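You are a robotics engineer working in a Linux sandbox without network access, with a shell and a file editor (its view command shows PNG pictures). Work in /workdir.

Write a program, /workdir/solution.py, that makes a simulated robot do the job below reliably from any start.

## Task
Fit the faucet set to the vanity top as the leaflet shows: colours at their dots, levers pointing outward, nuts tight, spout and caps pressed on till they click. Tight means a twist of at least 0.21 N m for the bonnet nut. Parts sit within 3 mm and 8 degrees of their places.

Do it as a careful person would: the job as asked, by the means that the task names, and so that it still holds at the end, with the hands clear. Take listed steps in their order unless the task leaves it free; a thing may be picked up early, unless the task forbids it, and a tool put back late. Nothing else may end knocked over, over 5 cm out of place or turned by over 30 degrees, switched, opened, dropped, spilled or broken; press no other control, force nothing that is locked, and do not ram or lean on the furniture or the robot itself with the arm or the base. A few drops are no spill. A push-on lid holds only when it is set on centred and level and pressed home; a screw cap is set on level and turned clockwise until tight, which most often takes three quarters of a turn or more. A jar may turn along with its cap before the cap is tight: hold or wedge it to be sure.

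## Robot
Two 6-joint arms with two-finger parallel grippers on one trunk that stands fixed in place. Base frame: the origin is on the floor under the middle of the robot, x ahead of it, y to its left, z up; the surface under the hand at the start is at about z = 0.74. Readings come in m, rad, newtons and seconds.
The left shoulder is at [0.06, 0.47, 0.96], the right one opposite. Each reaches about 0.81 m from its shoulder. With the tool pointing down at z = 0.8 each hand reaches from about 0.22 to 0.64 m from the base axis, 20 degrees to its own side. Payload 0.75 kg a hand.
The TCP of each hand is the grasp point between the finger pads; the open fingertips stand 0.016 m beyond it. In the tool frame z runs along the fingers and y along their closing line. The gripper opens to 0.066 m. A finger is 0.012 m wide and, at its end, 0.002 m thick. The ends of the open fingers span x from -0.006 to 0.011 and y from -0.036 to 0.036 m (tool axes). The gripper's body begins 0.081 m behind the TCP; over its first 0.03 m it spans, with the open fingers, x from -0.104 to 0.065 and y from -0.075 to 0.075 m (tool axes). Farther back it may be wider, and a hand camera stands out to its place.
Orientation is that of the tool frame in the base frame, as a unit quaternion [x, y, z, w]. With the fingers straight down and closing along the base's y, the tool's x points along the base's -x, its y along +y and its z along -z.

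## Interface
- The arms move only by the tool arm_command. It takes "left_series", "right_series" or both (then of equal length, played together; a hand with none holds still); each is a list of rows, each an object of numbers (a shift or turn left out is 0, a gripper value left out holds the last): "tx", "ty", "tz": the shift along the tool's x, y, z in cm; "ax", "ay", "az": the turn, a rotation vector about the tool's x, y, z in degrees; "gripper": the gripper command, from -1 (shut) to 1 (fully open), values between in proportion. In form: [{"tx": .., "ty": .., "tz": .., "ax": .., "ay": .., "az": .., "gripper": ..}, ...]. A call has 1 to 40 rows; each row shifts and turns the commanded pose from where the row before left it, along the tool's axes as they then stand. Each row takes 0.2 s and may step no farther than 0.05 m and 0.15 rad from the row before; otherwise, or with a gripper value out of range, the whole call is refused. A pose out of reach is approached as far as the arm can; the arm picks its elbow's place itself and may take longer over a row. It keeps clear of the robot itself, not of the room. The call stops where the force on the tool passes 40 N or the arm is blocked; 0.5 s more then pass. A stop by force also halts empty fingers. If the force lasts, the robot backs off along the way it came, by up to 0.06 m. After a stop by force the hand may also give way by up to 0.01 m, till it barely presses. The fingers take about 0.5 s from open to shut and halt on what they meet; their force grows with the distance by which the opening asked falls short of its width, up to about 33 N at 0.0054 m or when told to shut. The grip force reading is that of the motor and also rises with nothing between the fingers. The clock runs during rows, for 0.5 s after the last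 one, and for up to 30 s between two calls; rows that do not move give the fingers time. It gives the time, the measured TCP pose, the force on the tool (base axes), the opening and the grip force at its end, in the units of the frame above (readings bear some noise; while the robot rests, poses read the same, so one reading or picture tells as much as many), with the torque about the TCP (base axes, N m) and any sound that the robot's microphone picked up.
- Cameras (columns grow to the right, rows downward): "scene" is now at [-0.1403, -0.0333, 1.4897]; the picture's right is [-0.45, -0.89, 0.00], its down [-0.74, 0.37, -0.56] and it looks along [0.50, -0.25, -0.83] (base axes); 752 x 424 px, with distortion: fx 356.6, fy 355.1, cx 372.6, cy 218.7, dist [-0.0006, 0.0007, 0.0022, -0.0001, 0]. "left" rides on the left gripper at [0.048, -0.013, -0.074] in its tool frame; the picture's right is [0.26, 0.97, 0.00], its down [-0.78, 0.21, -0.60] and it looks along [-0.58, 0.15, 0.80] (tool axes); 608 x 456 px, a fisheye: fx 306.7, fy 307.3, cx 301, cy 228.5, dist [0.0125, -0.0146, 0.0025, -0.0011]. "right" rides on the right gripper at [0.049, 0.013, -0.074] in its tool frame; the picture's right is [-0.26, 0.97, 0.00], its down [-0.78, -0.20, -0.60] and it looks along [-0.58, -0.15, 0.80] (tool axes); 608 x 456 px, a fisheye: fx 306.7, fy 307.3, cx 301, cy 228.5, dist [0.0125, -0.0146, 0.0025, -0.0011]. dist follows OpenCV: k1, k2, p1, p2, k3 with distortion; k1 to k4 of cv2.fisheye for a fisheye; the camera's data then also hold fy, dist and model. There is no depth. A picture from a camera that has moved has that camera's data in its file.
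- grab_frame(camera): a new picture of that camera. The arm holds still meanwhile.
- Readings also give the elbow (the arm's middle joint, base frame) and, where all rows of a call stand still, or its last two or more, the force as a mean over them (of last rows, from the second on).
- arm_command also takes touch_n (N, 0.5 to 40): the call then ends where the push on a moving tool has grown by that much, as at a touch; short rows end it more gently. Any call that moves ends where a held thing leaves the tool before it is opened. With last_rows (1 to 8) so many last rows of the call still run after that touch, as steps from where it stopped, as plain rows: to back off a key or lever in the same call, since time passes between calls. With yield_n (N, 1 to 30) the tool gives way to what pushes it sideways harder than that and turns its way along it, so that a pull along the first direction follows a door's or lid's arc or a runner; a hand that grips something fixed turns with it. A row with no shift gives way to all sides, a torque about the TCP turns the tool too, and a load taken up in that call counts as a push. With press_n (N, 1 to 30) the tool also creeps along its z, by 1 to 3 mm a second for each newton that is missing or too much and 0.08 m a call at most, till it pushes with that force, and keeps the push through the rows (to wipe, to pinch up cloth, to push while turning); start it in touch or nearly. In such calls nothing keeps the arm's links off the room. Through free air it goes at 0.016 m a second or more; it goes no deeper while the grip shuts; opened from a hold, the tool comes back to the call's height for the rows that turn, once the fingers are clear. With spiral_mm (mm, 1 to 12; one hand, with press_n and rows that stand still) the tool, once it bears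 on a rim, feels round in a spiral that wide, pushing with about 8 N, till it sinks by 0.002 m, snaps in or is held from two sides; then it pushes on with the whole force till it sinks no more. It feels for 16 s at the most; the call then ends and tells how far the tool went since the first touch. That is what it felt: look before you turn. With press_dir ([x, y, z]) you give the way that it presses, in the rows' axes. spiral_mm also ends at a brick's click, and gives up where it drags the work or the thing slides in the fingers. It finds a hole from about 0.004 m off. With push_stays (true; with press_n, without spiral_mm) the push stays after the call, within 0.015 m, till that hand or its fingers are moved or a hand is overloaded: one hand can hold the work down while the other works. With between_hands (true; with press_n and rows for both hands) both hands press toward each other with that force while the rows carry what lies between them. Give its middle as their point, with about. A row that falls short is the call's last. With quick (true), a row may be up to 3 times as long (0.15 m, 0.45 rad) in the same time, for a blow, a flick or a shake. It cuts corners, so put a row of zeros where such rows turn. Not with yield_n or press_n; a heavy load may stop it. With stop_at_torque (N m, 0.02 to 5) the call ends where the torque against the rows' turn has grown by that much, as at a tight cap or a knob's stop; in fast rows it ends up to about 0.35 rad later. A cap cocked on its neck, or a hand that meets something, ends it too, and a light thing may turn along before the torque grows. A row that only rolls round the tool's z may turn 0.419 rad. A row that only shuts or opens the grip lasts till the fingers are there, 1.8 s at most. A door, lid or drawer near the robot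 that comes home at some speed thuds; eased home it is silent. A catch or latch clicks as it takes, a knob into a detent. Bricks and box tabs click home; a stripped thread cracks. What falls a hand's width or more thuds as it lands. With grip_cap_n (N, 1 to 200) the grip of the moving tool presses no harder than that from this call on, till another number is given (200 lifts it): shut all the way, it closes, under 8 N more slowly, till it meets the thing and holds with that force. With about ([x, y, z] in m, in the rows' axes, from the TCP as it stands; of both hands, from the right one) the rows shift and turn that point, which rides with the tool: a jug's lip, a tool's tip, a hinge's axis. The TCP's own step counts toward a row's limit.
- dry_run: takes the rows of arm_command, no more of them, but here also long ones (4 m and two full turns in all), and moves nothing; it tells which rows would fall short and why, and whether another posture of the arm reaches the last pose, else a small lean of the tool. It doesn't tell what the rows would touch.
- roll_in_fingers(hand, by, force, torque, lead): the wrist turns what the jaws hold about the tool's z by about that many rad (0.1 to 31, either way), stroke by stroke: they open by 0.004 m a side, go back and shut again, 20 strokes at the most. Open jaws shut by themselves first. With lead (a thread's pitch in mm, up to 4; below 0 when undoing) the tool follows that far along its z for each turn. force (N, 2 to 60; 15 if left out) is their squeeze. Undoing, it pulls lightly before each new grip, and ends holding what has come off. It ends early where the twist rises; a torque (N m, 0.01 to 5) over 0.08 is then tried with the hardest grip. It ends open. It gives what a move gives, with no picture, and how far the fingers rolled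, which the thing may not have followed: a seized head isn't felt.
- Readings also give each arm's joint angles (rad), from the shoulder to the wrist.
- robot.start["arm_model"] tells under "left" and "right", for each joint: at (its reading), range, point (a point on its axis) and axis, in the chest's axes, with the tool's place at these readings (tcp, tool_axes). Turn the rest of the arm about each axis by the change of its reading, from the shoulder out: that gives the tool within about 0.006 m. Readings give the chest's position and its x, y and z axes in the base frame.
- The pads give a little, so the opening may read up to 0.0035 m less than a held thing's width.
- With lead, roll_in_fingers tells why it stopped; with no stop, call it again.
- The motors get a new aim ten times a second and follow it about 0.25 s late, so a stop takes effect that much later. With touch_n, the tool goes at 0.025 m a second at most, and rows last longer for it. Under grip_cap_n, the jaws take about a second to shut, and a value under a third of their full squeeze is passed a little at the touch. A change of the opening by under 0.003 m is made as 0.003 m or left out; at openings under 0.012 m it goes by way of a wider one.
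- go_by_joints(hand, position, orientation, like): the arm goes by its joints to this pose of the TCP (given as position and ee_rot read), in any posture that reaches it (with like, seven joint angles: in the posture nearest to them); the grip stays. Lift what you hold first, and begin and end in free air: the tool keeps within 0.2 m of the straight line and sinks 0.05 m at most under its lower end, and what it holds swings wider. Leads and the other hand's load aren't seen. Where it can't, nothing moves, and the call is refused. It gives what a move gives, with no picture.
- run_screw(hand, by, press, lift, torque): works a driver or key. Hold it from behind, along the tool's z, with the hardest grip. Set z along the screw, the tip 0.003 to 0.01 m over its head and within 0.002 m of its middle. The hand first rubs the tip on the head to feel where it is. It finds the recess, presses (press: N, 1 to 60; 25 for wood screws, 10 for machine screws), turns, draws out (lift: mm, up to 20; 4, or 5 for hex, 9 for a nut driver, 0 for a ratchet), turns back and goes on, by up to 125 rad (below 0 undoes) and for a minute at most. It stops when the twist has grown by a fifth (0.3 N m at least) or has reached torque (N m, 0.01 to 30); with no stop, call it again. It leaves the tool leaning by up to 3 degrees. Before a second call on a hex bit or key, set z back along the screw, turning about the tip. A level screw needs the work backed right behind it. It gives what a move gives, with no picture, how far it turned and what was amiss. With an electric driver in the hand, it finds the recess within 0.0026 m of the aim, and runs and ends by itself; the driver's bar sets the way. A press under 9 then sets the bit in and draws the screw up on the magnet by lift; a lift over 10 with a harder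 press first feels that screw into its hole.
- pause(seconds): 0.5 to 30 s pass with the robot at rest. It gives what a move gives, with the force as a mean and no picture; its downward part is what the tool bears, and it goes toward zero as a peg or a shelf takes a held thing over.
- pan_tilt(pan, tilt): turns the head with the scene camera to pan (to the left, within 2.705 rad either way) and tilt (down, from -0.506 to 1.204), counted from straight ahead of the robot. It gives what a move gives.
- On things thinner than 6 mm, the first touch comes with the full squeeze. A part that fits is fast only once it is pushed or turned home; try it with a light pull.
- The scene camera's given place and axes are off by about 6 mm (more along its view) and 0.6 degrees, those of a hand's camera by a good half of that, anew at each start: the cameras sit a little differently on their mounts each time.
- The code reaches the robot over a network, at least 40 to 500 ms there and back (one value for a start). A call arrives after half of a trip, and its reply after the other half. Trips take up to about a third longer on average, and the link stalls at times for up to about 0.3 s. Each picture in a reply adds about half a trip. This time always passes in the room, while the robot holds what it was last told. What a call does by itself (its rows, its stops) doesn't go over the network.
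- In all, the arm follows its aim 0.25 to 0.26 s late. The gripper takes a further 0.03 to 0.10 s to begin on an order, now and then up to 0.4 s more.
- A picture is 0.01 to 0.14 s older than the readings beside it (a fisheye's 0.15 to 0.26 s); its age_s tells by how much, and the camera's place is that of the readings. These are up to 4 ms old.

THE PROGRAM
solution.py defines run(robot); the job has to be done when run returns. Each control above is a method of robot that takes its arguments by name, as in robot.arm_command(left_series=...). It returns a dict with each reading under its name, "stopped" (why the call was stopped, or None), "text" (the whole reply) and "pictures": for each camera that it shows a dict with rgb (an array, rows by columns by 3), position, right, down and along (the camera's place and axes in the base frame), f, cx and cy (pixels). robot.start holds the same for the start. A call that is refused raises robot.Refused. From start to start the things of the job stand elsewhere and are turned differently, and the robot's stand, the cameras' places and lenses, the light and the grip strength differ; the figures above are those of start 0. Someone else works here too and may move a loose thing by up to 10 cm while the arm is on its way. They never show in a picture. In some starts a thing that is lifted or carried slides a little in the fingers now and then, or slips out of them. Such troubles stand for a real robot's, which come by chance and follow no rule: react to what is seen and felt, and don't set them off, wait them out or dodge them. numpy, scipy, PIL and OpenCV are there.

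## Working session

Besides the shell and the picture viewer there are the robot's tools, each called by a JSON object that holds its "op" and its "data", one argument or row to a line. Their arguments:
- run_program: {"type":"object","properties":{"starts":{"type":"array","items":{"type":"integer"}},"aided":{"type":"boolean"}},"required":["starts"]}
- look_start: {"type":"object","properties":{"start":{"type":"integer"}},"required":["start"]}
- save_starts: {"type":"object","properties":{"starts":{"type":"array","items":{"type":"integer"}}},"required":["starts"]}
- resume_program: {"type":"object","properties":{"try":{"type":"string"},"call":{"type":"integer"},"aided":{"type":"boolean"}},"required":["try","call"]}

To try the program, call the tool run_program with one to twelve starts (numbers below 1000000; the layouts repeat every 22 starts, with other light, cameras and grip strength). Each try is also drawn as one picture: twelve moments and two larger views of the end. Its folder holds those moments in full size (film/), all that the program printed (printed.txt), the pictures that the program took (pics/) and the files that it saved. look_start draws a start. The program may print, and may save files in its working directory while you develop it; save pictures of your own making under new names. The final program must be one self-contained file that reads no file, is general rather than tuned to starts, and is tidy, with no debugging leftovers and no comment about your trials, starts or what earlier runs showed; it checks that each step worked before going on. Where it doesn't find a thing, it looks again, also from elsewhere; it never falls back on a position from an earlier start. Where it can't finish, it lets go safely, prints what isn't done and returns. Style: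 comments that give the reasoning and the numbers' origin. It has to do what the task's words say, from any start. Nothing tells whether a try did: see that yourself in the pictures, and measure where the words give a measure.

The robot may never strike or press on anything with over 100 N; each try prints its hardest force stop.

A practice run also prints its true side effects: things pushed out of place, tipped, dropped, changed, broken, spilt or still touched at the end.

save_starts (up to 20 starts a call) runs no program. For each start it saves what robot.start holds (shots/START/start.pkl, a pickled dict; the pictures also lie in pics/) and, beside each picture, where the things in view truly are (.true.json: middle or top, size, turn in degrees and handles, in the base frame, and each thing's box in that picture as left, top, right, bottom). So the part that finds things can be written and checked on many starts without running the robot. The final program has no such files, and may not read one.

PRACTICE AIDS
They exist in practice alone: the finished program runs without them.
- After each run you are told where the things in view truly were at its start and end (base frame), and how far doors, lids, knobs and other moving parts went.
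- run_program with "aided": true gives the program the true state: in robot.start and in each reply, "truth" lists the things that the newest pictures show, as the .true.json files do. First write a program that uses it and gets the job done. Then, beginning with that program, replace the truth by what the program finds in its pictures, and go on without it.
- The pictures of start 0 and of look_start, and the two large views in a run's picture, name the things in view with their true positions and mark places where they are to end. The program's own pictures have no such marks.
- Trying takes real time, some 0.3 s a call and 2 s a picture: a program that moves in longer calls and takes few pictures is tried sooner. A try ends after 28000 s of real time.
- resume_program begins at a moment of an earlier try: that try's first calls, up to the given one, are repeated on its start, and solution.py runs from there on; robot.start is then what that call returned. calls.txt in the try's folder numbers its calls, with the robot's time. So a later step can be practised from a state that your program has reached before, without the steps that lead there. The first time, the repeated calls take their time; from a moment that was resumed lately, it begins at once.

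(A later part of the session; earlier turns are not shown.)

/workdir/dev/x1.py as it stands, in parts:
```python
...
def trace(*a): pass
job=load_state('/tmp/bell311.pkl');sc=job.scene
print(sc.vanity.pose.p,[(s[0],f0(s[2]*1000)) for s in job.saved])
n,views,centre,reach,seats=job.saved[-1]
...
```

```bash
cd /workdir; cat src/g_world.py
```

```text
# ---------------------------------------------------------------- where things are

class Thing:
    """Something on the table. In a holder, it may be sunk in, and has to rise to be clear."""

    def __init__(self, kind, pose, holder=None, sunk=-1.0, clear=0.0):
        self.kind, self.pose, self.holder, self.sunk, self.clear = kind, pose, holder, sunk, clear
        self.fitted = False

    def put(self, pose, sunk=-1.0, clear=0.0):
        self.pose, self.holder, self.sunk, self.clear = pose, None, sunk, clear

    @property
    def points(self):
        return self.pose(self.kind.points)

    @property
    def middle(self):
        return self.pose(self.kind.middle)

    @property
    def doubt(self):
        """How it may lie otherwise than thought. What stands upright has its height and tilt from
        the ground; but a lever off its peg doesn't stand."""
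        stands = self.pose.axis[2] > np.cos(3.5 * DEG) and (self.kind is not LEVER or self.holder)
        height, tilt = (0.6 * MM, 0.8 * DEG) if stands else (2 * MM, 4 * DEG)
        return spread(4 * MM, height, tilt, 4 * DEG, self.pose.R)

    def nudge(self, twist):
        self.pose = self.pose.nudged(twist)

    def is_at(self, pose):
        """Within the task's 3 mm and 8 degrees; a part that hasn't dropped in shows by its height.
        A turn of 3.5 degrees already takes a lever's middle 2 mm aside."""
        off, skew = self.pose(Z * self.kind.middle) - pose(Z * self.kind.middle), pose.twist_to(self.pose)[3:]
        return (norm(off[:2]) < 3 * MM and abs(off[2]) < 2.5 * MM and norm(skew[:2]) < 7 * DEG
                and (self.kind.round or abs(skew[2]) < 3.5 * DEG))


class Belief:
    """A Kalman filter over the errors of both arms and the poses of the things. Each sighting
    tells where a thing is and, at the same time, how far the arm is from where it reads."""
    # What no calibration removes: the encoders' ticks, as they show at the camera.
    JITTER = spread(0.25 * MM, 0.3 * MM, 0.07 * DEG, 0.07 * DEG)

    def __init__(self):
        self.spans, self.covariance = {}, np.zeros((0, 0))

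    def doubt(self, owner, covariance):
        """Enters an arm or thing anew, forgetting how well it was known."""
        if owner not in self.spans:
            self.spans[owner] = slice(len(self.covariance), len(self.covariance) + len(covariance))
            self.covariance = np.pad(self.covariance, (0, len(covariance)))
        span = self.spans[owner]
        self.covariance[span] = self.covariance[:, span] = 0
        self.covariance[span, span] = covariance

    def expect(self, view, thing):
        """How the thing's apparent twist depends on the state, and its covariance."""
        arm, tiny = view.arm, 1e-6
        cameras = [Chain(*arm.build, arm.errors + step).pose(view.q) @ arm.mount
                   for step in np.eye(len(arm.errors)) * tiny]
        cameras += [view.pose.nudged(step) for step in np.eye(6) * tiny]
        shifts = np.transpose([thing.pose.twist_to(view.pose @ c.inv @ thing.pose) for c in cameras]) / tiny
        slopes = np.zeros((6, len(self.covariance)))
        slopes[:, self.spans[arm]], slopes[:, self.spans[thing]] = shifts[:, :-6], np.eye(6)
        return slopes, slopes @ self.covariance @ slopes.T + shifts[:, -6:] @ self.JITTER @ shifts[:, -6:].T

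    def learn(self, thing, match, slopes, doubt):
        """Takes in a match that was fitted with that doubt round the thing's pose."""
        gain = self.covariance @ slopes.T @ np.linalg.inv(doubt)
        change = gain @ thing.pose.twist_to(match.pose)
        remains = np.linalg.inv(np.linalg.inv(doubt) + match.information)
        self.covariance -= gain @ (doubt - remains) @ gain.T
        self.covariance = (self.covariance + self.covariance.T) / 2
        for owner, span in self.spans.items():
            owner.nudge(change[span])


def dots_in(view, channel):
    """Where round spots of a primary colour on white lie, if they are at the deck's height."""
    rgb = view.rgb.astype(np.float32)
    strong = rgb[..., channel] > 1.45 * np.delete(rgb, channel, 2).max(2) * (1 if channel == 0 else 0.85) + 5
    *_, stats, centres = cv2.connectedComponentsWithStats((strong & (view.clear > 0)).astype(np.uint8))
    found = []
    for area, centre in zip(stats[1:, cv2.CC_STAT_AREA], centres[1:]):
        place = view.on_level(centre, DECK)
        rim = disc(8, 16)[0]
        if area > 15 and 0.4 < area / (cv2.contourArea(view.project(place + rim).astype(np.float32)) + 1) < 1.8:
            around = view.sample(rgb, view.project(place + 2 * rim)).min(1)
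            if np.median(around) > 2 * view.sample(rgb, centre).min():
                found.append(place)
    return found


def colours_of(picture, white, cloth):
    """Sorts pixels by value and by red and blue over green, all relative to the deck's white."""
    rgb = np.float32((picture + 2.0) / white)
    value, red, blue = rgb.max(-1), rgb[..., 0] / rgb[..., 1], rgb[..., 2] / rgb[..., 1]
    like_cloth = np.hypot(red - cloth[0] / cloth[1], blue - cloth[2] / cloth[1]) < 0.1
    plain = (np.hypot(red - 1, blue - 1.03) < 0.17) & ~like_cloth
    change = np.log((picture + np.float32(20)) / (cv2.medianBlur(picture, 121) + np.float32(20)))
    odd = cv2.dilate(np.uint8(np.ptp(change, axis=-1) / 0.12 + abs(change.mean(-1)) / 0.3 > 1), np.ones((3, 3)))
    tests = ((CLOTH, like_cloth), (BLACK, (value < 0.2) | plain & (value < 0.42)),
             (GREY, plain & (value > 0.33) & (value < 0.85)), (WHITE, plain & (value > 0.7)),
             (WOOD, (abs(red - 1.2) < 0.12) & (abs(blue - 0.74) < 0.11)),
             (BRASS, (abs(red - 1.25) < 0.25) & (blue < 0.63)),
             (RED, (red > 1.7) & (value > 0.2)), (BLUE, (blue > 1.55) & (value > 0.25)), (ODD, odd))
    return sum(test.astype(np.uint16) * np.uint16(colour) for colour, test in tests)


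class Mosaic:
    """How far several views agree on a colour, at any height above a patch of ground."""
    STEP = 3 * MM

    def __init__(self, views, centre, reach, terrain=None):
        xs, ys = np.meshgrid(*(np.arange(c - r, c + r, self.STEP) for c, r in zip(centre, reach)), indexing='ij')
        heights = terrain.height(np.dstack([xs, ys])) if terrain else np.full(xs.shape, TABLE)
        self.views, self.ground, self.layers, self.shares = views, np.dstack([xs, ys, heights]), {}, {}

    def share(self, colour, level):
        if level not in self.layers:
            pixels = [view.project(self.ground + Z * level * self.STEP) for view in self.views]
            shown = np.array([view.shows(p) & (unit(view.pose.p - self.ground)[..., 2] > 0.55)
                              for view, p in zip(self.views, pixels)])
            seen = [view.sample(view.colours, p, cv2.INTER_NEAREST) for view, p in zip(self.views, pixels)]
            self.layers[level] = seen * shown, shown.sum(0)
        if (colour, level) not in self.shares:
            seen, count = self.layers[level]
            self.shares[colour, level] = np.float32((seen & colour > 0).sum(0) / (count + 0.3))
        return self.shares[colour, level]

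    def likely(self, looks, postures, free, count):
        """The poses whose colours are most like the looks, with their scores."""
        scores = []
        for posture in postures:
            score = 1
            for colour, points in looks:
                cells = np.round(posture(points) / self.STEP).astype(int)
                size = abs(cells[:, :2]).max()
                stencil = np.zeros((2 * size + 1,) * 2)
                stencil[cells[:, 0] + size, cells[:, 1] + size] = 1
                share = self.share(colour, round(cells[:, 2].mean()))
                score = score * abs(cv2.filter2D(share, -1, stencil / stencil.sum(), borderType=cv2.BORDER_CONSTANT))
            scores.append(score ** (1 / len(looks)))
        best, which = np.max(scores, 0), np.argmax(scores, 0)
        best = 0.9 * best + 0.1 * cv2.GaussianBlur(best, (0, 0), 3)   # gives a plateau a peak
        peaks = np.argwhere((best == cv2.dilate(best, np.ones((9, 9)))) & (best > 0.2) & free)
        return [(postures[which[peak]].shifted(self.ground[peak]), best[peak])
                for peak in sorted(map(tuple, peaks), key=lambda peak: -best[peak])[:count]]


def seek(view, shape, pose, doubt, reach, restarts):
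    """Fits a shape that may lie as far as the reach beside the line of sight to its pose."""
    sight = pose.p - view.pose.p
    across = unit(np.cross(sight, view.pose.R[:, 0]))
    shifts = grid(reach, max(norm(sight) / view.focal[0], reach / 25), across, np.cross(unit(sight), across))
    slid = view.slide(shape, pose, shifts)
    return view.best_fit(shape, [slid @ restart for restart in restarts], doubt, pose)


def side_up(views, lever):
    """The pose of a lever that lies flat. Upside down it looks much the same, but its handle sits 4 mm
    lower on its hub. That shows only in fits that may not tilt."""
    def merit(pose):
        """The shape is measured from above, and its fits to the underside score some 0.04 less."""
        starts = [view.slide(LEVER.shape, pose, grid(4 * MM, 0.5 * MM)) for view in views]
        return np.mean([view.fit(LEVER.shape, start, spread(2 * MM, MM), reaches=(1.5, 1.2)).score
                        for view, start in zip(views, starts)]) - 0.02 * pose.axis[2]

    ground = np.r_[lever.middle[:2], lever.points[:, 2].min()]
    return max((pose.shifted(ground) for pose in LEVER.postures([LEVER.stands, OVER], 1)
                if unit(pose.R[:2, 0]) @ unit(lever.pose.R[:2, 0]) > np.cos(6.5 * DEG)), key=merit)


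class Scene:
    """The vanity and the parts, as far as they have been seen."""

    def __init__(self, arms):
        self.arms, self.belief, self.vanity, self.parts = arms, Belief(), None, []
        self.furniture, self.whites, self.cloths = [*STAND], {}, {}
        self.phantoms = []   # what was seen, but not felt by the fingers

    def find_vanity(self, views):
        """Finds the vanity by its two dots and calibrates both arms on it."""
        pairs = [(view, red, blue) for view in views for red in dots_in(view, 0) for blue in dots_in(view, 2)]
        pairs.sort(key=lambda pair: abs(norm(pair[1] - pair[2]) - norm(DOTS[0] - DOTS[1])))
        for first, red, blue in pairs[:8]:
            self.red_side = int(red[1] < blue[1])
            R = turn(Z * heading(np.cross(blue - red if self.red_side else red - blue, Z)))
            self.vanity = Thing(Kind('vanity', VANITY), Pose((red + blue) / 2 - R @ DOTS.mean(0), R))
            self.reopen(spread(0.03, 1e-6, yaw=0.1))
            if self.sight_vanity(first):
                break
        else:
            raise Trouble('the vanity was not found')
        views = sorted(views, key=lambda view: norm(view.pose.p - first.pose.p))
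        missed = [view for view in views[1:] if not self.sight_vanity(view)]
        for view in missed:
            self.sight_vanity(view)
        # The first corrections are too large to be linear, so the filter starts over from there.
        # From now on the vanity stays put: all other poses are relative to it.
        self.reopen(spread(1e-6, 1e-6))
        used = [view.arm for view in views if self.sight_vanity(view)]
        if min(used.count(arm) for arm in self.arms) < 2:
            raise Trouble('the vanity was seen too seldom')

    def reopen(self, vanity_doubt):
        self.belief.doubt(self.vanity, vanity_doubt)
        for arm in self.arms:
            self.belief.doubt(arm, ARM_DOUBT)

    def exposed(self, thing):
        """The thing's shape, less what the vanity and its fittings hide of it."""
        near = [part for part in self.parts if part.fitted and norm(part.pose.p - thing.pose.p) < 0.15]
        return Exposed(thing.kind.shape, thing.sunk, [(other.kind.shape, thing.pose.inv @ other.pose)
                                                      for other in [self.vanity, *near] if other is not thing])

    def sight_vanity(self, view):
        vanity, shape = self.vanity, self.exposed(self.vanity)
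        slopes, doubt = self.belief.expect(view, vanity)
        unsure = np.sqrt(doubt[0, 0] + doubt[1, 1])
        match, least = view.fit(shape, vanity.pose, doubt), 0.55
        if match.score < least and match.seen > 0.2:   # the filter may be surer of the arm than it ought to be
            wide = view.fit(shape, vanity.pose, doubt, reaches=(12, 8, 5, 3, 2, 1.5, 1.2))
            if wide.score > match.score + 0.12:
                match, least = wide, 0.55 if unsure > 2 * MM else 0.48
        if match.score < 0.65 and match.seen > 0.2 and unsure > 2 * MM:
            shifts = [dot - vanity.pose(DOTS[side]) for channel, side in ((0, self.red_side), (2, 1 - self.red_side))
                      for dot in dots_in(view, channel)]
            for shift in [np.zeros(3)] + [shift for shift in shifts if norm(shift) < 4 * unsure]:
                rough = view.fit(Group(*DECK_MARKS), vanity.pose.shifted(shift), doubt, vanity.pose,
                                 (25, 18, 12, 8, 5))
                match = max(match, view.fit(shape, rough.pose, doubt, vanity.pose), key=lambda m: m.score)
        trace('vanity', view, vanity, match)
        if match.score < least or match.seen < 0.2:
            return False
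        self.belief.learn(vanity, match, slopes, doubt)
        return True

    def terrain(self, without=(), more=()):
        bodies = [*more] + [self.vanity.pose(points) for points in VANITY_BODIES]
        bodies += [(part.pose @ seat)(np.r_[band(4, 0), band(4, height / MM)])
                   for part in self.parts if part.kind is BOARD for _, seat, height in BOARD.holds]
        return Terrain(bodies + self.furniture + [part.points for part in self.parts if part not in without])

    def learn_colours(self, views):
        """Each camera has its own cast: takes white from the deck, and the table's colour beside it."""
        def commonest(arm, points):
            pixels = [(view, view.project(self.vanity.pose(points))) for view in views if view.arm is arm]
            samples = np.concatenate([v.sample(v.rgb, p)[v.shows(p)] for v, p in pixels]) + 2.0
            alike = norm(unit(samples)[:, None] - unit(samples)) < 0.025
            return np.median(samples[alike[alike.sum(1).argmax()]], 0)

        self.whites = {arm: commonest(arm, box((-200, -100, 30), (-180, -50, 50, 180), [0])) for arm in self.arms}
        rim = self.vanity.pose(np.linspace(CORNERS, np.roll(CORNERS, -1, 0), 20, axis=1).reshape(-1, 3))
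        for view in views:
            cv2.fillPoly(view.clear, [np.int32(view.project(rim))], 0)
        beside = box(range(-220, 0, 30), (-500, -420, -340, 340, 420, 500), [-85])
        self.cloths = {arm: commonest(arm, beside) / self.whites[arm] for arm in self.arms}

    def find_leaflet(self, views):
        """The leaflet stands behind the vanity, where the hands have to keep clear of it."""
        edges, shifts, found = Wire(*map(line, SHEET, np.roll(SHEET, 1, 0), [12] * 4)), grid(0.13, 5 * MM), []
        for yaw in np.arange(-24, 25, 3) * DEG:
            pose = self.vanity.pose @ Pose((0.22, 0, TABLE - DECK), turn(Z * yaw))
            scores = np.divide(*np.sum([view.tally(edges, pose, shifts) for view in views], 0))
            found.append((scores.max(), pose.shifted(shifts[scores.argmax()])))
        _, pose = max(found, key=lambda pair: pair[0])
        trace('leaflet', _ * 100, self.vanity.pose.inv(pose.p) * 1000, heading(pose.R[:, 0]) / DEG)
        self.furniture.append(pose(filled(LEAFLET, 0.03)))

    def unsettle(self, thing, *deviations):
        self.belief.doubt(thing, spread(*deviations, thing.pose.R) if deviations else thing.doubt)

    def credit(self, view, kind, pose):
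        """How much a score counts. The black ring has faint edges, but its colour vouches for it.
        A ring with a nut above it has much the outline of a bell, but brass has far less blue."""
        def shades(points):
            return view.sample(view.rgb, view.project(pose(points))) / self.whites[view.arm]

        if kind is BELL:
            _, green, blue = np.median(shades(band(10, 23)), 0)
            return 0.5 if blue < 0.5 * green else 1.0
        return 1.4 if kind is RING and np.median(shades(band(22.5, 7))) < 0.45 else 1.0

    def sight(self, view, thing, least=0.45):
        """Corrects the thing's pose, and the arm's, by a view; tells whether the view shows it."""
        slopes, doubt = self.belief.expect(view, thing)
        shape, unsure = self.exposed(thing), np.sqrt(np.trace(doubt[:3, :3]))
        if thing.kind.holds:
            match = view.fit(shape, thing.pose, doubt, reaches=(12, 8, 5, 3, 2)[3 * int(unsure < 3 * MM):])
        else:
            match = seek(view, shape, thing.pose, doubt, 2 * unsure, thing.kind.restarts)
        twist, score = thing.pose.twist_to(match.pose), match.score * self.credit(view, thing.kind, match.pose)
        trace('sight', view, thing, match)
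        if score < least or match.seen < 0.18 or surprise(twist, doubt) > 5:
            return False
        self.belief.learn(thing, match, slopes, doubt)
        return True

    @staticmethod
    def witnesses(views, thing, count=3):
        """The nearest views that show the thing."""
        shares = {view: view.shows(view.project(thing.points)).mean() for view in views}
        return sorted((view for view in views if shares[view] > 0.45),
                      key=lambda view: norm(view.pose.p - thing.middle) / shares[view])[:count]

    def support(self, views, thing):
        """How well the edges in the best views bear out that the thing is about there."""
        shape, doubt, scores = self.exposed(thing), thing.doubt, []
        for view in self.witnesses(views, thing, 5):
            match = (view.fit(shape, thing.pose, doubt, reaches=(12, 8, 5, 3, 2)) if thing.kind.holds else
                     seek(view, shape, thing.pose, doubt, 5 * MM, thing.kind.restarts))
            scores.append(match.score * self.credit(view, thing.kind, match.pose))
        return np.mean(sorted(scores)[-2:]) if scores else 0.0

    def align(self, views, thing, reach=10 * MM, step=1.25 * MM):
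        """Slides the thing to where the views show most of its outline; gives that share."""
        shifts, views = grid(reach, step), self.witnesses(views, thing)
        if len(views) < 2:
            return 0.0
        shares = np.divide(*np.sum([view.tally(thing.kind.shape, thing.pose, shifts) for view in views], 0))
        thing.pose = thing.pose.shifted(shifts[shares.argmax()])
        return shares.max() * max(self.credit(view, thing.kind, thing.pose) for view in views)

    def enter(self, views, thing):
        self.unsettle(thing)
        for view in self.witnesses(views, thing):
            self.sight(view, thing, 0.4)
        self.parts.append(thing)
        return thing

    def follow_holder(self, views, stray):
        """A stray part's holder may have been pushed aside, with all that is on it."""
        holder, before = stray.holder, stray.holder.pose
        if self.align(views, holder, 0.1, 2 * MM) < 1.15 * self.align(views, Thing(holder.kind, before), 3 * MM):
            holder.pose = before
            return
        self.parts.remove(holder)
        self.enter(views, holder)
        for part in (stray, *self.parts):
            if part.holder is holder:
                part.pose = holder.pose @ before.inv @ part.pose

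    def mosaic(self, views, centre, reach, terrain=None):
        for view in views:
            if view.colours is None:
                view.colours = colours_of(view.rgb, self.whites[view.arm], self.cloths[view.arm])
        return Mosaic(views, centre, reach, terrain)

    def vacant(self, ground):
        """Which points of this patch are on level ground that nothing known takes up."""
        marks = [self.vanity.pose(shape.hull() + place) for shape, place in VANITY.members[1:]]
        taken = self.terrain(more=[points + Z * 2 * MM for points in marks]).height(ground)
        level = cv2.morphologyEx(ground[..., 2], cv2.MORPH_GRADIENT, np.ones((5, 5))) < 8 * MM
        return level & (taken < ground[..., 2] + MM) & (taken < DECK + MM)

    def apart(self, thing):
        """Whether the thing keeps clear of the known parts and marks, whose outlines may pass for its own."""
        others = [(part.middle, part.kind.radius) for part in self.parts if not part.kind.holds]
        others += [(self.vanity.pose(place), 0) for _, place in VANITY.members]
        return all(norm(thing.middle - middle) > 0.8 * (thing.kind.radius + radius) for middle, radius in others)

    def comb(self, kind, mosaic, free):
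        """Where a standing part's outline fits best on all the free ground."""
        things = [Thing(kind, Pose(place)) for place in mosaic.ground[::10, ::10][free[::10, ::10]]]
        things.sort(key=lambda thing: -self.align(mosaic.views, thing, 24 * MM, 2 * MM))
        return list(filter(self.apart, things))[:8]

    def by_colours(self, kind, mosaic, count):
        """Things of this kind that stand on the table, the likeliest first."""
        found = mosaic.likely(kind.looks, kind.postures([-Z], 5), self.vacant(mosaic.ground), count + 5)
        rated = [(score, self.support(mosaic.views, Thing(kind, pose)), Thing(kind, pose)) for pose, score in found]
        rated.sort(key=lambda rating: -rating[0] * rating[1] ** 2)
        trace('hunt', kind, rated)
        return [thing for _, support, thing in rated[:count] if support > 0.45]

    def by_outline(self, kind, mosaic, count):
        """Colours may fail: black is lost in a shadow, and chrome takes on the tint of the room."""
        things = self.comb(kind, mosaic, self.vacant(mosaic.ground)) if kind in (RING, BELL, STOPPER) else []
        return [thing for thing in things[:4 * count] if self.support(mosaic.views, thing) > 0.45]

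    def find_parts(self, views):
        """Enters what is still missing of the set; tells whether it is complete now."""
        def lack(kind):
            return INVENTORY[kind] - sum(part.kind is kind for part in self.parts)

        mosaic = self.mosaic(views, self.vanity.pose.p, (0.33, 0.6))
        for search in (self.by_colours, self.by_outline):
            for kind in filter(lack, INVENTORY):
                for thing in itertools.islice(filter(self.apart, search(kind, mosaic, lack(kind))), lack(kind)):
                    self.enter(views, thing)
                    for content, seat, clear in kind.holds:
                        sunk = kind.top - seat.p[2] - 0.1 * MM
                        self.enter(views, Thing(content, thing.pose @ seat, thing, sunk, clear))
        return not any(map(lack, INVENTORY))

    def find_stray(self, kind, views, centre, reach, seats):
        """Finds a part that may have come to rest anyhow, or in one of some seats; None if it can't."""
        small = [part for part in self.parts if not part.kind.holds]
        for view, part in itertools.product(views, small):
            if not part.fitted:
                view.cover(part.points, 1)
        mosaic = self.mosaic(views, centre, (reach + 0.05,) * 2, self.terrain(small))
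        free = self.vacant(mosaic.ground) & (norm((mosaic.ground - centre)[..., :2]) < reach)
        step = 5 if np.ptp(kind.points) > 0.06 else 12   # degrees: a step moves its ends by some 4 mm
        seats = [Thing(kind, seat.pose, sunk=seat.sunk, clear=seat.clear)
                 for seat in seats if norm(seat.middle - centre) < reach + 0.1]
        seats.sort(key=lambda seat: -self.align(views, seat, 2.5 * MM))
        rated = [(self.support(views, seat), seat) for seat in seats[:8]]
        for down in (kind.stands, *kind.falls):
            postures = kind.postures([down], step)
            found = [pair for posture in postures for pair in mosaic.likely([(ODD, kind.points)], [posture], free, 8)]
            things = [Thing(kind, pose) for pose, _ in sorted(found, key=lambda pair: -pair[1])[:100]]
            things += self.comb(kind, mosaic, free) if kind.round and down[2] == -1 else []
            shares = {thing: self.align(views, thing) for thing in things}
            # Other edges may pass for the outline in each view by itself, but hardly in all at once.
            rated += [(min(self.support(views, thing), 1.15 * shares[thing]), thing)
                      for thing in sorted(filter(self.apart, things), key=shares.get)[-3:]]
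        rated = [(score - 0.1 * sum(norm(thing.middle - phantom.middle) < 12 * MM for phantom in self.phantoms), thing)
                 for score, thing in rated]
        rated.sort(key=lambda pair: -pair[0] - 0.02 * pair[1].pose.axis[2])   # in doubt, it hasn't turned over
        trace('hunt', kind, [(0, support, thing) for support, thing in rated])
        if not rated or rated[0][0] < 0.5:
            return None
        found = rated[0][1]
        if kind is LEVER and found not in seats and abs(found.pose.axis[2]) > 0.7:
            found.pose = side_up(views, found)
        return found
```

```bash
cd /workdir; cat src/d_shapes.py; sed -n 1,400p src/e_arm.py | sed -n 95,323p
```

```text
# ---------------------------------------------------------------- the things of the job

TABLE = 0.74
DECK = TABLE + 85 * MM
TIGHT = 0.21   # N m, as the task asks
DOWN = 2.8 * MM   # a part this near its seat is within the task's 3 mm

# Places on the vanity top. Its frame has the origin at the foot of the spout's shank,
# x toward the back and y to the left.
SHANK = ORIGIN
VALVES = np.array([(0, 101.6, 0), (0, -101.6, 0)]) * MM
DOTS = np.array([(-11, 152.3, 0), (-11, -152.3, 0)]) * MM
GUIDE = np.array([39, 0, 0]) * MM
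DRAIN = np.array([-118.5, 0, -50]) * MM
CORNERS = np.array([(51.8, 210.4, -2.5), (-228, 210.4, -2.5), (-228, -210.4, -2.5), (51.8, -210.4, -2.5)]) * MM


def box(xs, ys, zs):
    return np.array(list(itertools.product(xs, ys, zs))) * MM


def oblong(length, width, height):
    return box((length / 2, -length / 2), (width / 2, -width / 2), [height])[[0, 2, 3, 1]]


def disc(radius, count):
    return circle(radius * MM, 0, np.arange(count) * 2 * np.pi / count)


def stub(bore, radius, height):
    return Lathe((bore, 0), (17.5, 0), (17.5, 2), (radius, 2), (radius, height), (bore, height))


DECK_MARKS = [(Slab(CORNERS), SHANK), (Wire(disc(8, 16)), DOTS[0]), (Wire(disc(8, 16)), DOTS[1])]
VANITY = Group(*DECK_MARKS, (Wire(disc(27, 36), disc(15.6, 24)), DRAIN), (stub(4.7, 7.75, 44), SHANK),
               (stub(8.8, 12, 28), VALVES[0]), (stub(8.8, 12, 28), VALVES[1]),
               (Lathe((5.5, 0), (6.7, 0), (6.7, 30), (5.5, 30)), GUIDE))

# The four rims round the basin: each one's top, and the foot of its sloping wall.
RIMS = [np.r_[box(*top, [0]), box(*foot, [-50])] for top, foot in (
    (((-50, 52), (-210, 210)), ([-76], (-210, 210))), (((-228, -207), (-210, 210)), ([-177], (-210, 210))),
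    (((-228, 52), (133, 210)), ((-228, 52), [108])), (((-228, 52), (-210, -133)), ((-228, 52), [-108])))]
BASIN = box((-207, -50), (-133, 133), [-50])
# The leaflet is an A3 sheet that leans back on a prop. The robot's stand, with the arms' feet on it,
# overhangs the table.
SHEET = np.array([(-66, 208, 2), (66, 208, 268), (66, -208, 268), (-66, -208, 2)]) * MM
LEAFLET = np.r_[box((-85, 100), (-220, 220), [0]), box((50, 80), (-220, 220), [280])]
STAND = [box((-300, 178), (-625, 625), (740, 860))] + [box((-20, 150), (y - 70, y + 70), [895]) for y in (470, -470)]

# Classes of colour. Odd is whatever differs from the ground round it.
CLOTH, BLACK, GREY, WHITE, WOOD, BRASS, RED, BLUE, ODD = (1 << bit for bit in range(9))


def band(radius, height):
    return disc(radius, 12)[0] + Z * height * MM


OVER = (1e-6, 0, 1)   # upside down


class Kind:
    """A sort of part. Its origin is on its axis, at its foot. The looks are pairs of colours and
    of the points on and beside it that have them. It stands with one direction down, and falls
    with one of some others. Where glints pass for edges, a fit is begun from several headings (degrees)."""

    def __init__(self, name, shape, looks=(), falls=(), stands=-Z, round_=True, holds=(), headings=(0,)):
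        self.name, self.shape, self.round, self.holds = name, shape, round_, holds
        self.stands, self.falls = stands, falls
        self.restarts = [Pose(R=turn(Z * angle * DEG)) for angle in headings]
        self.looks = [*looks] + [(kind.looks[-1][0], seat(kind.looks[-1][1])) for kind, seat, _ in holds]
        self.points = shape.hull()
        self.radius, self.top = self.points[:, 1:].max(0)
        self.middle = (self.points.min(0) + self.points.max(0)) / 2

    def resting(self, down, yaw):
        """Its pose on level ground, with its middle over the origin."""
        R = turn(Z * yaw) @ swing(unit(down), -Z)
        return Pose(-np.r_[R[:2] @ self.middle, (self.points @ R[2]).min()], R)

    def postures(self, downs, step):
        return [self.resting(down, yaw * DEG) for down in downs
                for yaw in range(0, 1 if self.round and norm(down[:2]) < 0.1 else 360, step)]


# The sections are measured in close-ups of the parts.
CARTRIDGE_SHAPE = Lathe((0, 0), (8.2, 0), (8.2, 7), (8.2, 22.8), (10.5, 22.8), (10.5, 26.2), (6.5, 26.2),
                        (6.5, 31.7), (6.5, 44), (4.45, 45.3), (4.45, 71.1), (3.2, 73), (0, 73))
CAP_SHAPE = Lathe((4.8, 0), (9.05, 0), (9.05, 10.5), (7.15, 13.5), (0, 13.5), (0, 9), (4.8, 9))
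CARTRIDGES = [Kind(f'{name} cartridge', CARTRIDGE_SHAPE, [(colour, band(3, 38))], [(1, 0, 0.12), (1, 0, -0.1)])
              for name, colour in (('red', RED), ('blue', BLUE))]
CAPS = [Kind(f'{name} cap', CAP_SHAPE, [(colour, band(4, 9)), (CLOTH, band(20, 0))], [X, OVER])
        for name, colour in (('red', RED), ('blue', BLUE))]
NUT = Kind('bonnet nut', Lathe((12.5, 0), (16.1, 0), (16.1, 17.6), (7, 17.9), (7, 16), (12.5, 16)),
           [(BRASS, band(11, 15)), (CLOTH, band(28, 0))], [X, OVER])
RING = Kind('base ring', Lathe((18.3, 0), (26.55, 0), (26.55, 7.4), (18.3, 7.4)),
            [(BLACK, band(22.5, 6)), (CLOTH, band(8, 0)), (CLOTH, band(36, 0))])
SLEEVE = Kind('seal sleeve', Lathe((8.8, 0), (12.1, 0), (12.1, 17), (8.8, 17)),
              [(WHITE, band(10.5, 15)), (CLOTH, band(24, 0))], [X])
BELL = Kind('handle bell', Lathe((22, 0), (25.6, 0), (25.6, 8.9), (23.7, 11), (21.6, 16), (20.2, 28), (17.6, 35),
                                 (13.6, 40), (11.9, 44), (11.9, 46), (6.9, 46), (6.9, 41), (17, 28)),
            [(GREY | WHITE, band(9.5, 45)), (BLACK | CLOTH, band(2, 45)), (CLOTH, band(38, 0))],
            [(1, 0, 0.29), OVER])
STOPPER = Kind('drain stopper', Lathe((0, 0), (15, 0), (15, 19.5), (6.8, 19.5), (6.8, 30.4), (17.5, 30.4),
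                                      (17.5, 33.7), (19.2, 33.7), (19.2, 41.5), (16.6, 44.9), (0, 44.9)),
               [(GREY | WHITE, band(13, 45)), (GREY | WHITE, band(2, 45)), (CLOTH, band(38, 0))],
               [(1, 0, -0.12), OVER])
PIN = Kind('lift pin', Lathe((0, 0), (2.5, 0), (2.5, 73.9), (6.5, 73.9), (6.5, 86), (4.5, 88), (0, 88)),
           [(GREY | WHITE, band(2, 81))], [(1, 0, -0.055)])
LEVER = Kind('lever', Group((Lathe((4.85, 0), (11.85, 0), (11.85, 14.3), (11.15, 15.8), (4.85, 15.8)), ORIGIN),
                            (Tube((12, 9.9, 5.5, 7), (30, 11.8, 5.1, 6), (50, 13.2, 4.6, 6.6), (68, 11.3, 4.7, 7.2)),
                             ORIGIN),
                            (Wire(circle(7 * MM, 10.8 * MM, np.linspace(-1.2, 1.2, 14))), X * 66.8 * MM)),
             [(GREY | WHITE, band(8, 15)), (GREY | WHITE, box(range(20, 70, 5), [0], [12]))],
             [(0.085, 1, 0), (0.085, -1, 0), OVER], (0.12, 0, -1), round_=False, headings=range(-24, 25, 2))
SPOUT = Kind('spout', Group((Lathe((0, 0), (25.5, 0), (25.5, 7), (21.7, 11), (19.6, 16), (17.3, 35), (14.6, 60),
                                   (14.1, 83), (9, 90), (4, 93), (0, 93.5)), ORIGIN),
                            (Tube((0, 83, 14.1, 14.1), (8, 107.5, 13.5, 13.5), (27.5, 122.2, 13, 13),
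                                  (51.6, 125.3, 12.6, 12.6), (74.3, 116.5, 12.1, 12.1), (88.5, 96.2, 11.9, 11.9)),
                             ORIGIN)),
             [(GREY | WHITE, box(range(25, 70, 5), [0], [126]))], [(0.04, 1, 0.11), (0.04, -1, 0.11)], round_=False)
DROOP = turn(Y * 2 * DEG)   # a lever's handle weighs it down on its peg
# The holders: which parts come on them, where, and how deep their holes or high their pegs are.
BLOCK = Kind('drilled block', Slab(oblong(180, 60, 28)), [(WOOD, box(range(-80, 81, 20), (-22, 22), [27]))],
             round_=False, holds=[(kind, Pose((x * MM, 0, 5.7 * MM)), 22 * MM)
                                  for kind, x in ((CARTRIDGES[0], -60), (PIN, 0), (CARTRIDGES[1], 60))])
BOARD = Kind('peg board', Slab(oblong(190, 140, 17.5)), [(WOOD, box(range(-84, 85, 21), (-60, 0, 60), [18]))],
             round_=False, holds=[(LEVER, Pose(np.array([-70, y, 18]) * MM, DROOP), 20 * MM) for y in (-40, 40)]
             + [(SPOUT, Pose(np.array([60, 40, 18]) * MM, turn(-Z * np.pi / 2)), 40 * MM)])
INVENTORY = {BOARD: 1, BLOCK: 1, CAPS[0]: 1, CAPS[1]: 1, NUT: 2, SLEEVE: 1, BELL: 2, STOPPER: 1, RING: 3}

OPEN = 66 * MM
HARDEST = 200   # the grip cap that leaves the full squeeze


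class Grip:
    """How a round stretch of a part is gripped: at what height and width (mm), with what squeeze
    (N), how far beyond and before the TCP (mm), and at which angles of the hand to the part (degrees).
    A rough grip only serves to set the part down elsewhere."""

    def __init__(self, height, width, force, depth, before=4, cost=0.0, rough=False, aside=0.0, axis=Z, play=16,
                 yaws=(0,), tilts=range(-48, 49, 8), leans=(0,)):
        self.point, self.axis, self.width, self.force = np.array([aside, 0, height]) * MM, axis, width * MM, force
        self.pad, self.gape = np.array([before, 0, depth]) * MM, min((width + play) * MM, OPEN)
        self.cost, self.rough = cost, rough
        self.angles = np.array(list(itertools.product(yaws, tilts, leans))) * DEG

    def grasp(self, yaw, tilt, lean=0.0):
        """The hand's pose in the frame of the part. On a handle, it leans about that."""
        R = turn(X * lean) @ hand_axes(yaw, tilt) if self.axis[0] else hand_axes(yaw, tilt, lean)
        return Pose(self.point - R @ self.pad, R)

    def grasps(self, kind):
        """All grasps in which the part keeps short of the hand's body."""
        grasps = (self.grasp(*angles) for angles in self.angles)
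        return [grasp for grasp in grasps if grasp.inv(kind.points)[:, 2].min() > -62 * MM]


def both(*angles):
    return [*angles] + [-angle for angle in angles]


def makeshifts(width, force, upper, lower):
    """Grips with the very tips: near the top of a part that lies or is hemmed in, and near the
    foot of one that is upside down."""
    return [Grip(upper, width, force, 13.5, cost=1.5),
            Grip(upper, width, force, 12.5, cost=4, rough=True, play=10, tilts=(0, *both(20, 35, 45), 55),
                 leans=(0, *both(8, 16))),
            Grip(lower, width, force, 13, cost=4, rough=True, tilts=both(124, 135, 146))]


def astride(height, width, force, depth=14.5, **more):
    """Grips that serve to lay a fallen part elsewhere: wide and askew, or narrow."""
    more.update(cost=4, rough=True, tilts=both(*range(30, 151, 15)))
    return [Grip(height, width, force, depth, leans=(0, *both(25)), **more),
            Grip(height, width, force, depth, play=8, **more)]


# The squeeze is no harder than the weight asks for: hard fingers flick away what slips from
# them. Ring and sleeve are rubber and have to stay round. The spout hangs from its neck.
NUT_GRIP = Grip(10, 32.2, 10, 9)
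STEEP = (-56, -48, 48, 56, 64, 70)   # to stand up what lies
HANDLE = dict(aside=26, axis=X, yaws=(0, 180))
PIVOT = Grip(7, 23.6, 12, 13, cost=4, rough=True, yaws=(0, 180), tilts=both(124, 130, 135))   # on an upturned lever
GRIPS = {**dict.fromkeys(CARTRIDGES, [Grip(41, 13, 14, 10.5), Grip(58, 8.8, 20, 9, cost=1),
                                      Grip(58, 8.8, 25, 14, cost=3, tilts=STEEP), *astride(15, 16.4, 16)]),
         NUT: [NUT_GRIP, *makeshifts(32.2, 10, 12, 8)],
         RING: [Grip(5.2, 52.8, 4.5, 13, tilts=(0,)),   # tilted fingers take it with their low corners
                Grip(5.2, 52.8, 4.5, 13.5, before=-1, tilts=range(-40, 0, 8)),
                Grip(5.2, 52.8, 4.5, 13.5, before=8, tilts=range(8, 49, 8)),
                Grip(5.2, 8.2, 10, 13, cost=4, rough=True, aside=22.4, yaws=both(90), play=10, leans=(0, -12, 12))],
         SLEEVE: [Grip(11, 24.2, 6, 12), *makeshifts(24.2, 6, 11, 6)],
         BELL: [Grip(22, 42.5, 14, 10), *makeshifts(42.5, 14, 24, 22)[:2], makeshifts(51, 14, 5, 5)[2]],
         LEVER: [Grip(9, 23.6, 20, 11, yaws=(0, 180)), Grip(9, 23.6, 20, 11, cost=0.5, yaws=both(15, 30, 150, 165)),
                 Grip(11.4, 12, 25, 12, play=11, tilts=(-16, 0, 16), leans=both(20, 28), **HANDLE),
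                 Grip(11.4, 12, 25, 14, cost=4, rough=True, play=8, tilts=range(-32, 33, 16),
                      leans=range(45, 316, 15), **HANDLE), PIVOT],
         **dict.fromkeys(CAPS, [Grip(8, 18, 8, 12), *makeshifts(18, 8, 8, 5)]),
         STOPPER: [Grip(38, 38, 12, 12), *makeshifts(38, 12, 38, 38)[:2], makeshifts(30, 14, 10, 10)[2]],
         PIN: [Grip(80, 13, 12, 9), Grip(80, 13, 12, 13.5, cost=3, play=10, tilts=STEEP), *astride(80, 13, 12)],
         SPOUT: [Grip(108, 27, HARDEST, 2, aside=8, yaws=(0, 180)),
                 Grip(72, 28.5, HARDEST, 9, cost=4, yaws=both(90), tilts=both(32, 40, 48, 56)),
                 *astride(66, 28.7, HARDEST, 9, yaws=both(90, 65, 115))]}
# The pin can't stand by itself, so it changes hands; the left one then holds it by its rod.
PASSING = [Grip(height, 4.9, 12, 8, cost=(height - 40) / 8, tilts=STEEP) for height in (40, 48)]
# The shut fingertips on top of a cap; tilted ones bear with their low corner.
THUMB = [Grip(13.5, 0, 0, 16, tilts=(0,)), Grip(13.5, 0, 0, 16, before=9, tilts=range(8, 49, 8))]


class Fit:
    """Heights (mm) of a part's foot over its place: when it is home, when it is only set on,
    when the close fit begins, and when it is clear of all that stands there."""

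    def __init__(self, *heights):
        self.home, self.rest, self.gate, self.clear = np.array(heights) * MM


FITS = {**dict.fromkeys(CARTRIDGES, Fit(5.5, 5.5, 28, 28)), NUT: Fit(19, 24, 35, 79), RING: Fit(0, 0, 3, 79),
        SLEEVE: Fit(4.5, 4.5, 44, 44), BELL: Fit(8, 8, 10, 79), LEVER: Fit(54, 54, 79, 79),
        **dict.fromkeys(CAPS, Fit(70.3, 71.5, 79, 79)), STOPPER: Fit(-27.5, -27.5, 0, 0), PIN: Fit(0, 0, 30, 30),
        SPOUT: Fit(7, 12, 44, 44)}
    axes = Rotation.from_matrix(np.c_[picture['right'], picture['down'], picture['along']])
    return Pose(picture['position'], axes.as_matrix())


class Arm:
    """One arm with its hand and camera. Poses are true ones, as far as calibration knows them."""

    def __init__(self, robot, side):
        self.robot, self.side = robot, side
        model = robot.start['arm_model'][side]
        self.signs = np.ones(6) if side == 'right' else np.array([-1, 1, 1, -1, 1, -1])
        self.limits = np.delete(model['range'], 2, 0).T
        shoulder, elbow, wrist = np.array(model['point'])[[1, 3, 5]]
        self.shoulder = shoulder + robot.start['chest position']
        outward = about_z(self.signs[0] * model['at'][0])[:, 0]
        crook = np.arctan2((elbow - shoulder) @ outward, (elbow - shoulder)[2]) - model['at'][1]
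        self.build = self.shoulder, norm([elbow - shoulder, wrist - elbow, model['tcp'] - wrist]), crook
        self.errors = np.zeros(len(ARM_DOUBT))
        self.nominal = self.chain = Chain(*self.build, self.errors)
        self.drift = np.zeros(6)   # the way each joint was last driven, or 0 if that isn't known
        self.load = self.held = self.grip = None   # the part in hand, its pose there, and the grip on it
        self.clicked = False
        self.read(robot.start)
        self.mount = self.read_mount = self.pose.inv @ camera_of(robot.start['pictures'][side])

    def read(self, reply):
        self.reply = reply
        reading = {key[len(self.side) + 1:]: value for key, value in reply.items() if key.startswith(self.side)}
        # The joints and the turn read to about 0.6 mrad, the position to 0.08 mm: all are merged.
        q = np.delete(reading['joint angles'], 2) * self.signs
        pose, weights = self.nominal.pose(q), np.repeat([0.6 / 0.08, 1], 3)
        off = np.r_[reading['position'] - pose.p, turn_of(Rotation.from_quat(reading['ee_rot']).as_matrix() @ pose.R.T)]
        slopes = self.nominal.jacobian(q) * weights[:, None]
        self.q = q + np.linalg.solve(slopes.T @ slopes + np.eye(6), slopes.T @ (off * weights))
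        self.force = np.array(reading.get('mean force', reading['force']))
        self.torque, self.opening = np.array(reading['ft_torque']), reading['gripper_width']
        self.clicked |= bool(re.search('heard:.*(snap|click)', reply['text']))

    @property
    def pose(self):
        return self.chain.pose(self.q)

    def bearing(self, point):
        return heading(np.asarray(point) - self.shoulder)

    def reach(self, pose, margin=0.0, like=np.zeros(6)):
        """Joint angles for the pose, if it keeps this far (rad) from stops and singular postures."""
        q = self.chain.joints(pose, like)
        if q is None or q[2] < self.chain.crook + 0.26 + margin or abs(q[4]) < 0.1 + margin:
            return None
        return q if np.all((q > self.limits[0] + 0.03 + margin) & (q < self.limits[1] - 0.03 - margin)) else None

    def effort(self):
        """What each motor exerts beyond gravity. The force reading is reckoned from just that."""
        axes = self.nominal.jacobian(self.q, self.nominal.from_hand.p)
        felt = -np.r_[self.force @ axes[:3, :3], self.torque @ axes[3:, 3:]]
        return np.where(PITCHING, felt, 0.7 * self.drift * FRICTION[1])

    def aim(self):
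        """Where the motors aim. Against an obstacle they stiffen to over twice their free rate."""
        effort = self.effort()
        free = np.clip(effort, *1.7 * FRICTION)
        return self.q + GIVE * (free + 0.4 * (effort - free))

    def push(self):
        """How hard the shoulder bears down at the hand, beyond its own friction."""
        return (self.effort()[1] - FRICTION[1, 1]) / norm((self.pose.p - self.shoulder)[:2])

    def free_push(self):
        """The push as it reads while the hand sinks freely. It reads less as long as the shoulder rests."""
        return np.clip(self.push(), 0.5, 2)

    def send(self, rows, **options):
        for first in range(0, len(rows), 40):
            series = {self.side + '_series': rows[first:first + 40]}
            self.read(self.robot.arm_command(**series, **options))
            if self.load and (self.opening < self.grip.width / 2 or 'left the tool' in self.reply['text']):
                raise Astray(self.load, self.pose.p, 'slipped out of the fingers')
            if self.reply['stopped']:
                break
        return self.reply['stopped']

    def drive(self, aims, rest=2, **options):
        """Takes the motors' aim through these joint angles; the first is where it stands now."""
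        poses = [self.nominal.pose(aim) for aim in aims]
        rows = []
        for a, b in zip(poses, poses[1:]):
            twist = a.twist_to(b)
            count = int(max(norm(twist[:3]) / 0.048, norm(twist[3:]) / 0.145)) + 1
            for i in range(count):
                step = np.r_[twist[:3] @ turn(twist[3:] * i / count) * 100, twist[3:] / DEG] / count
                rows.append(dict(zip(('tx', 'ty', 'tz', 'ax', 'ay', 'az'), step.tolist())))
        stopped = self.send(rows + [{'tz': 0.0}] * rest, **options)
        if stopped and not options:
            raise Trouble(f'the {self.side} hand was stopped: {stopped}')
        return stopped

    def follow(self, path, steady=False, **options):
        """Takes the joints along a path, each aim leading by what that joint's friction needs.
        In a steady move, a joint that goes on as before is taken to have its lead already."""
        effort, last, aims = np.clip(self.effort(), *1.7 * FRICTION), self.q, [self.aim()]
        kept = (aims[0] - last - GIVE * effort) * steady
        for q in path:
            way = np.sign(q - last) * (np.abs(q - last) > 0.0007)
            starts = (way != 0) & ((way != self.drift) | (not steady))
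            effort = np.where(starts, np.where(way > 0, FRICTION[1], FRICTION[0]) * (0.7 if steady else 1), effort)
            last, self.drift = np.where(way, q, last), np.where(way, way, self.drift)
            aims.append(last + GIVE * effort + kept)
        return self.drive(aims, **options)

    def path(self, poses, **how):
        """Joint angles for the poses, all of which have to be in reach."""
        path = [self.reach(pose, **how) for pose in poses]
        if any(q is None for q in path):
            raise Trouble(f'the {self.side} hand cannot reach')
        return path

    def line(self, start, goal, speed):
        """Joint angles, a row apart, along a straight line."""
        twist = start.twist_to(goal)
        count = int(max(norm(twist[:3]) / (ROW * speed), norm(twist[3:]) / 0.1)) + 1
        return self.path([start.nudged(twist * (i + 1) / count) for i in range(count)], like=self.q)

    def sweep(self, start, end, speed=0.17):
        """Joint angles, a row apart, with all joints turning evenly."""
        places = [self.chain.pose(q).p for q in np.linspace(start, end, 5)]
        count = int(max(norm(np.diff(places, axis=0)).sum() / (ROW * speed), norm((end - start)[3:]) / 0.125)) + 2
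        return list(np.linspace(start, end, count)[1:])

    def move(self, goal, speed=0.08, **options):
        return self.follow(self.line(self.pose, goal, speed), **options)

    def veer(self, aside, point):
        """The turn of the joints that shifts a point of the tool aside. That is left to the
        wrist, which has far less friction than shoulder and elbow."""
        slopes = self.chain.jacobian(self.q, point)[:2] * [0, 0, 0, 1, 1, 0]
        return np.linalg.solve(slopes.T @ slopes + 0.003 * np.eye(6), slopes.T @ aside[:2])

    def inch(self, step, aside, point):
        path = self.line(self.pose, self.pose.shifted(step), 0.015)
        self.follow(path + self.veer(aside, point), steady=True)

    def bear(self, more, aside, point):
        """Adds so many newtons to a plumb push at a point of the tool. Aiming lower instead
        would tip the hand, as the wrist would go on while the shoulder is held up."""
        aim, levers = self.aim(), self.chain.jacobian(self.q, point)[2]
        self.drive([aim, aim - 0.6 * GIVE * levers * more + self.veer(aside, point)], rest=1)

    def ease(self, goal, point, slant=Z, tries=2):
        """Comes down to the goal from above, so that the friction stays the same, and steers a
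        point of the tool onto its place. The slant is the way back up, per unit of height."""
        def lack():
            off = goal(point) - self.pose(point)
            return off - (slant - Z) * off[2]

        for above in (12 * MM, 9 * MM):
            off = lack()
            if norm(off[:2]) > 2.5 * MM or off[2] < -above - 6 * MM or norm(self.pose.twist_to(goal)[3:]) > 1.2 * DEG:
                self.move(goal.shifted(slant * above))
        for _ in range(8):
            off = lack()
            trace('ease', self, off)
            if off[2] > -1 * MM or self.push() > 7:
                break
            self.inch(slant * max(off[2], -4 * MM), 0.7 * off, point)
        if off[2] > 2.2 * MM and tries > 1:   # a joint has broken loose with a jerk
            self.move(goal.shifted(slant * 14 * MM))
            self.ease(goal, point, slant, tries - 1)

    def relax(self):
        """Takes the strain out of the joints, so that the hand won't jump when it grips or lets go."""
        self.drive([self.aim(), self.q + BEARING / 2])

    def open(self, opening=OPEN):
        self.send([{'gripper': float(min(2 * opening / OPEN - 1, 1))}] + [{'tz': 0.0}] * 2)

    def shut(self, force):
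        if force < 7:   # fingers that graze the table would stall under so light a cap
            self.send([{'gripper': float(2 * self.grip.width / OPEN - 1)}, {'tz': 0.0}], grip_cap_n=12)
        self.send([{'gripper': -1.0}] + [{'tz': 0.0}] * 3, grip_cap_n=float(force))
        if self.opening > self.grip.width:   # a light grip closes slowly
            self.send([{'tz': 0.0}] * 6)

    def nudge(self, change):
        self.errors = self.errors + change
        self.chain = Chain(*self.build, self.errors)

    def snap(self):
        picture = self.robot.grab_frame(camera=self.side)['pictures'][self.side]
        return picture, self.nominal.joints(camera_of(picture) @ self.read_mount.inv, self.q), self.opening

    def find_mount(self, snaps):
        """Finds how the camera sits from where the fingers show. In the mean of several pictures
        they alone stay sharp."""
        picture, _, opening = snaps[0]
        mean = np.sqrt(np.mean([snap[0]['rgb'].astype(np.float32) ** 2 for snap in snaps], 0))
        view = View({**picture, 'rgb': mean}, self.mount)
        view.grain = 100
        edges = Wire(*[line(*ends, count) for a, b, count in FINGER_EDGES
                       for ends in fingers(np.array([a, b]) * MM, opening)])
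        match = view.fit(edges, Pose(), spread(3 * MM, 3 * MM, 0.2 * DEG, 0.2 * DEG),
                         reaches=(20, 14, 10, 6, 4, 2, 1.5, 1.2))
        if match.score < 0.6:
            raise Trouble(f'the {self.side} camera does not show the fingers')
        self.mount = match.pose.inv @ self.mount

    def look(self):
        return HandView(self, *self.snap())


class HandView(View):
    """A picture with the fingers masked, whose pose keeps up with the arm's calibration."""

    def __init__(self, arm, picture, q, opening):
        super().__init__(picture)
        self.arm, self.q, self.opening = arm, q, opening
        self.chain = self.colours = None
        for corners in fingers(FINGER_BLADE, opening) + fingers(FINGER_ROOT, opening):
            self.cover(self.hand(corners))

    @property
    def hand(self):
        return self.arm.chain.pose(self.q)

    @property
    def pose(self):
        if self.chain is not self.arm.chain:
            self.chain, self.camera = self.arm.chain, self.hand @ self.arm.mount
        return self.camera
```

```bash
cd /workdir; sed -i "s/^job=load_state/_ai=Astray.__init__;Astray.__init__=lambda s,*a:None\njob=load_state/" dev/x1.py; sed -i "s/^print(sc.vanity.pose.p/Astray.__init__=_ai\nprint(sc.vanity.pose.p/" dev/x1.py; time python3 dev/x1.py
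```

```text
[ 0.53 -0.3   0.83] [(345, '(533 -146 825)'), (351, '(588 -7 740)'), (357, '(618 -297 740)'), (363, '(438 -297 740)'), (369, '(411 -296 798)'), (375, '(358 -7 740)')]
(390 -74 761) share 0.35 support 0.41 [1.0, 1.0, 1.0] True ['0.32', '0.49', '0.37']
(394 -72 761) share 0.36 support 0.47 [1.0, 1.0, 1.0] True ['0.30', '0.52', '0.37']
(393 -71 761) share 0.46 support 0.58 [1.0, 1.0, 1.0] True ['0.38', '0.59', '0.54']
[(88, '0.67', '(390 -62 761)'), (90, '0.66', '(390 -65 761)'), (93, '0.66', '(390 -62 761)'), (94, '0.66', '(390 -65 761)'), (95, '0.66', '(390 -65 761)'), (96, '0.65', '(387 -65 761)'), (97, '0.65', '(390 -65 761)'), (98, '0.65', '(390 -62 761)')] 0.65101504
the handle bell lies where no hand can grip it
real	0m6.092s
user	0m4.853s
sys	0m0.508s
```

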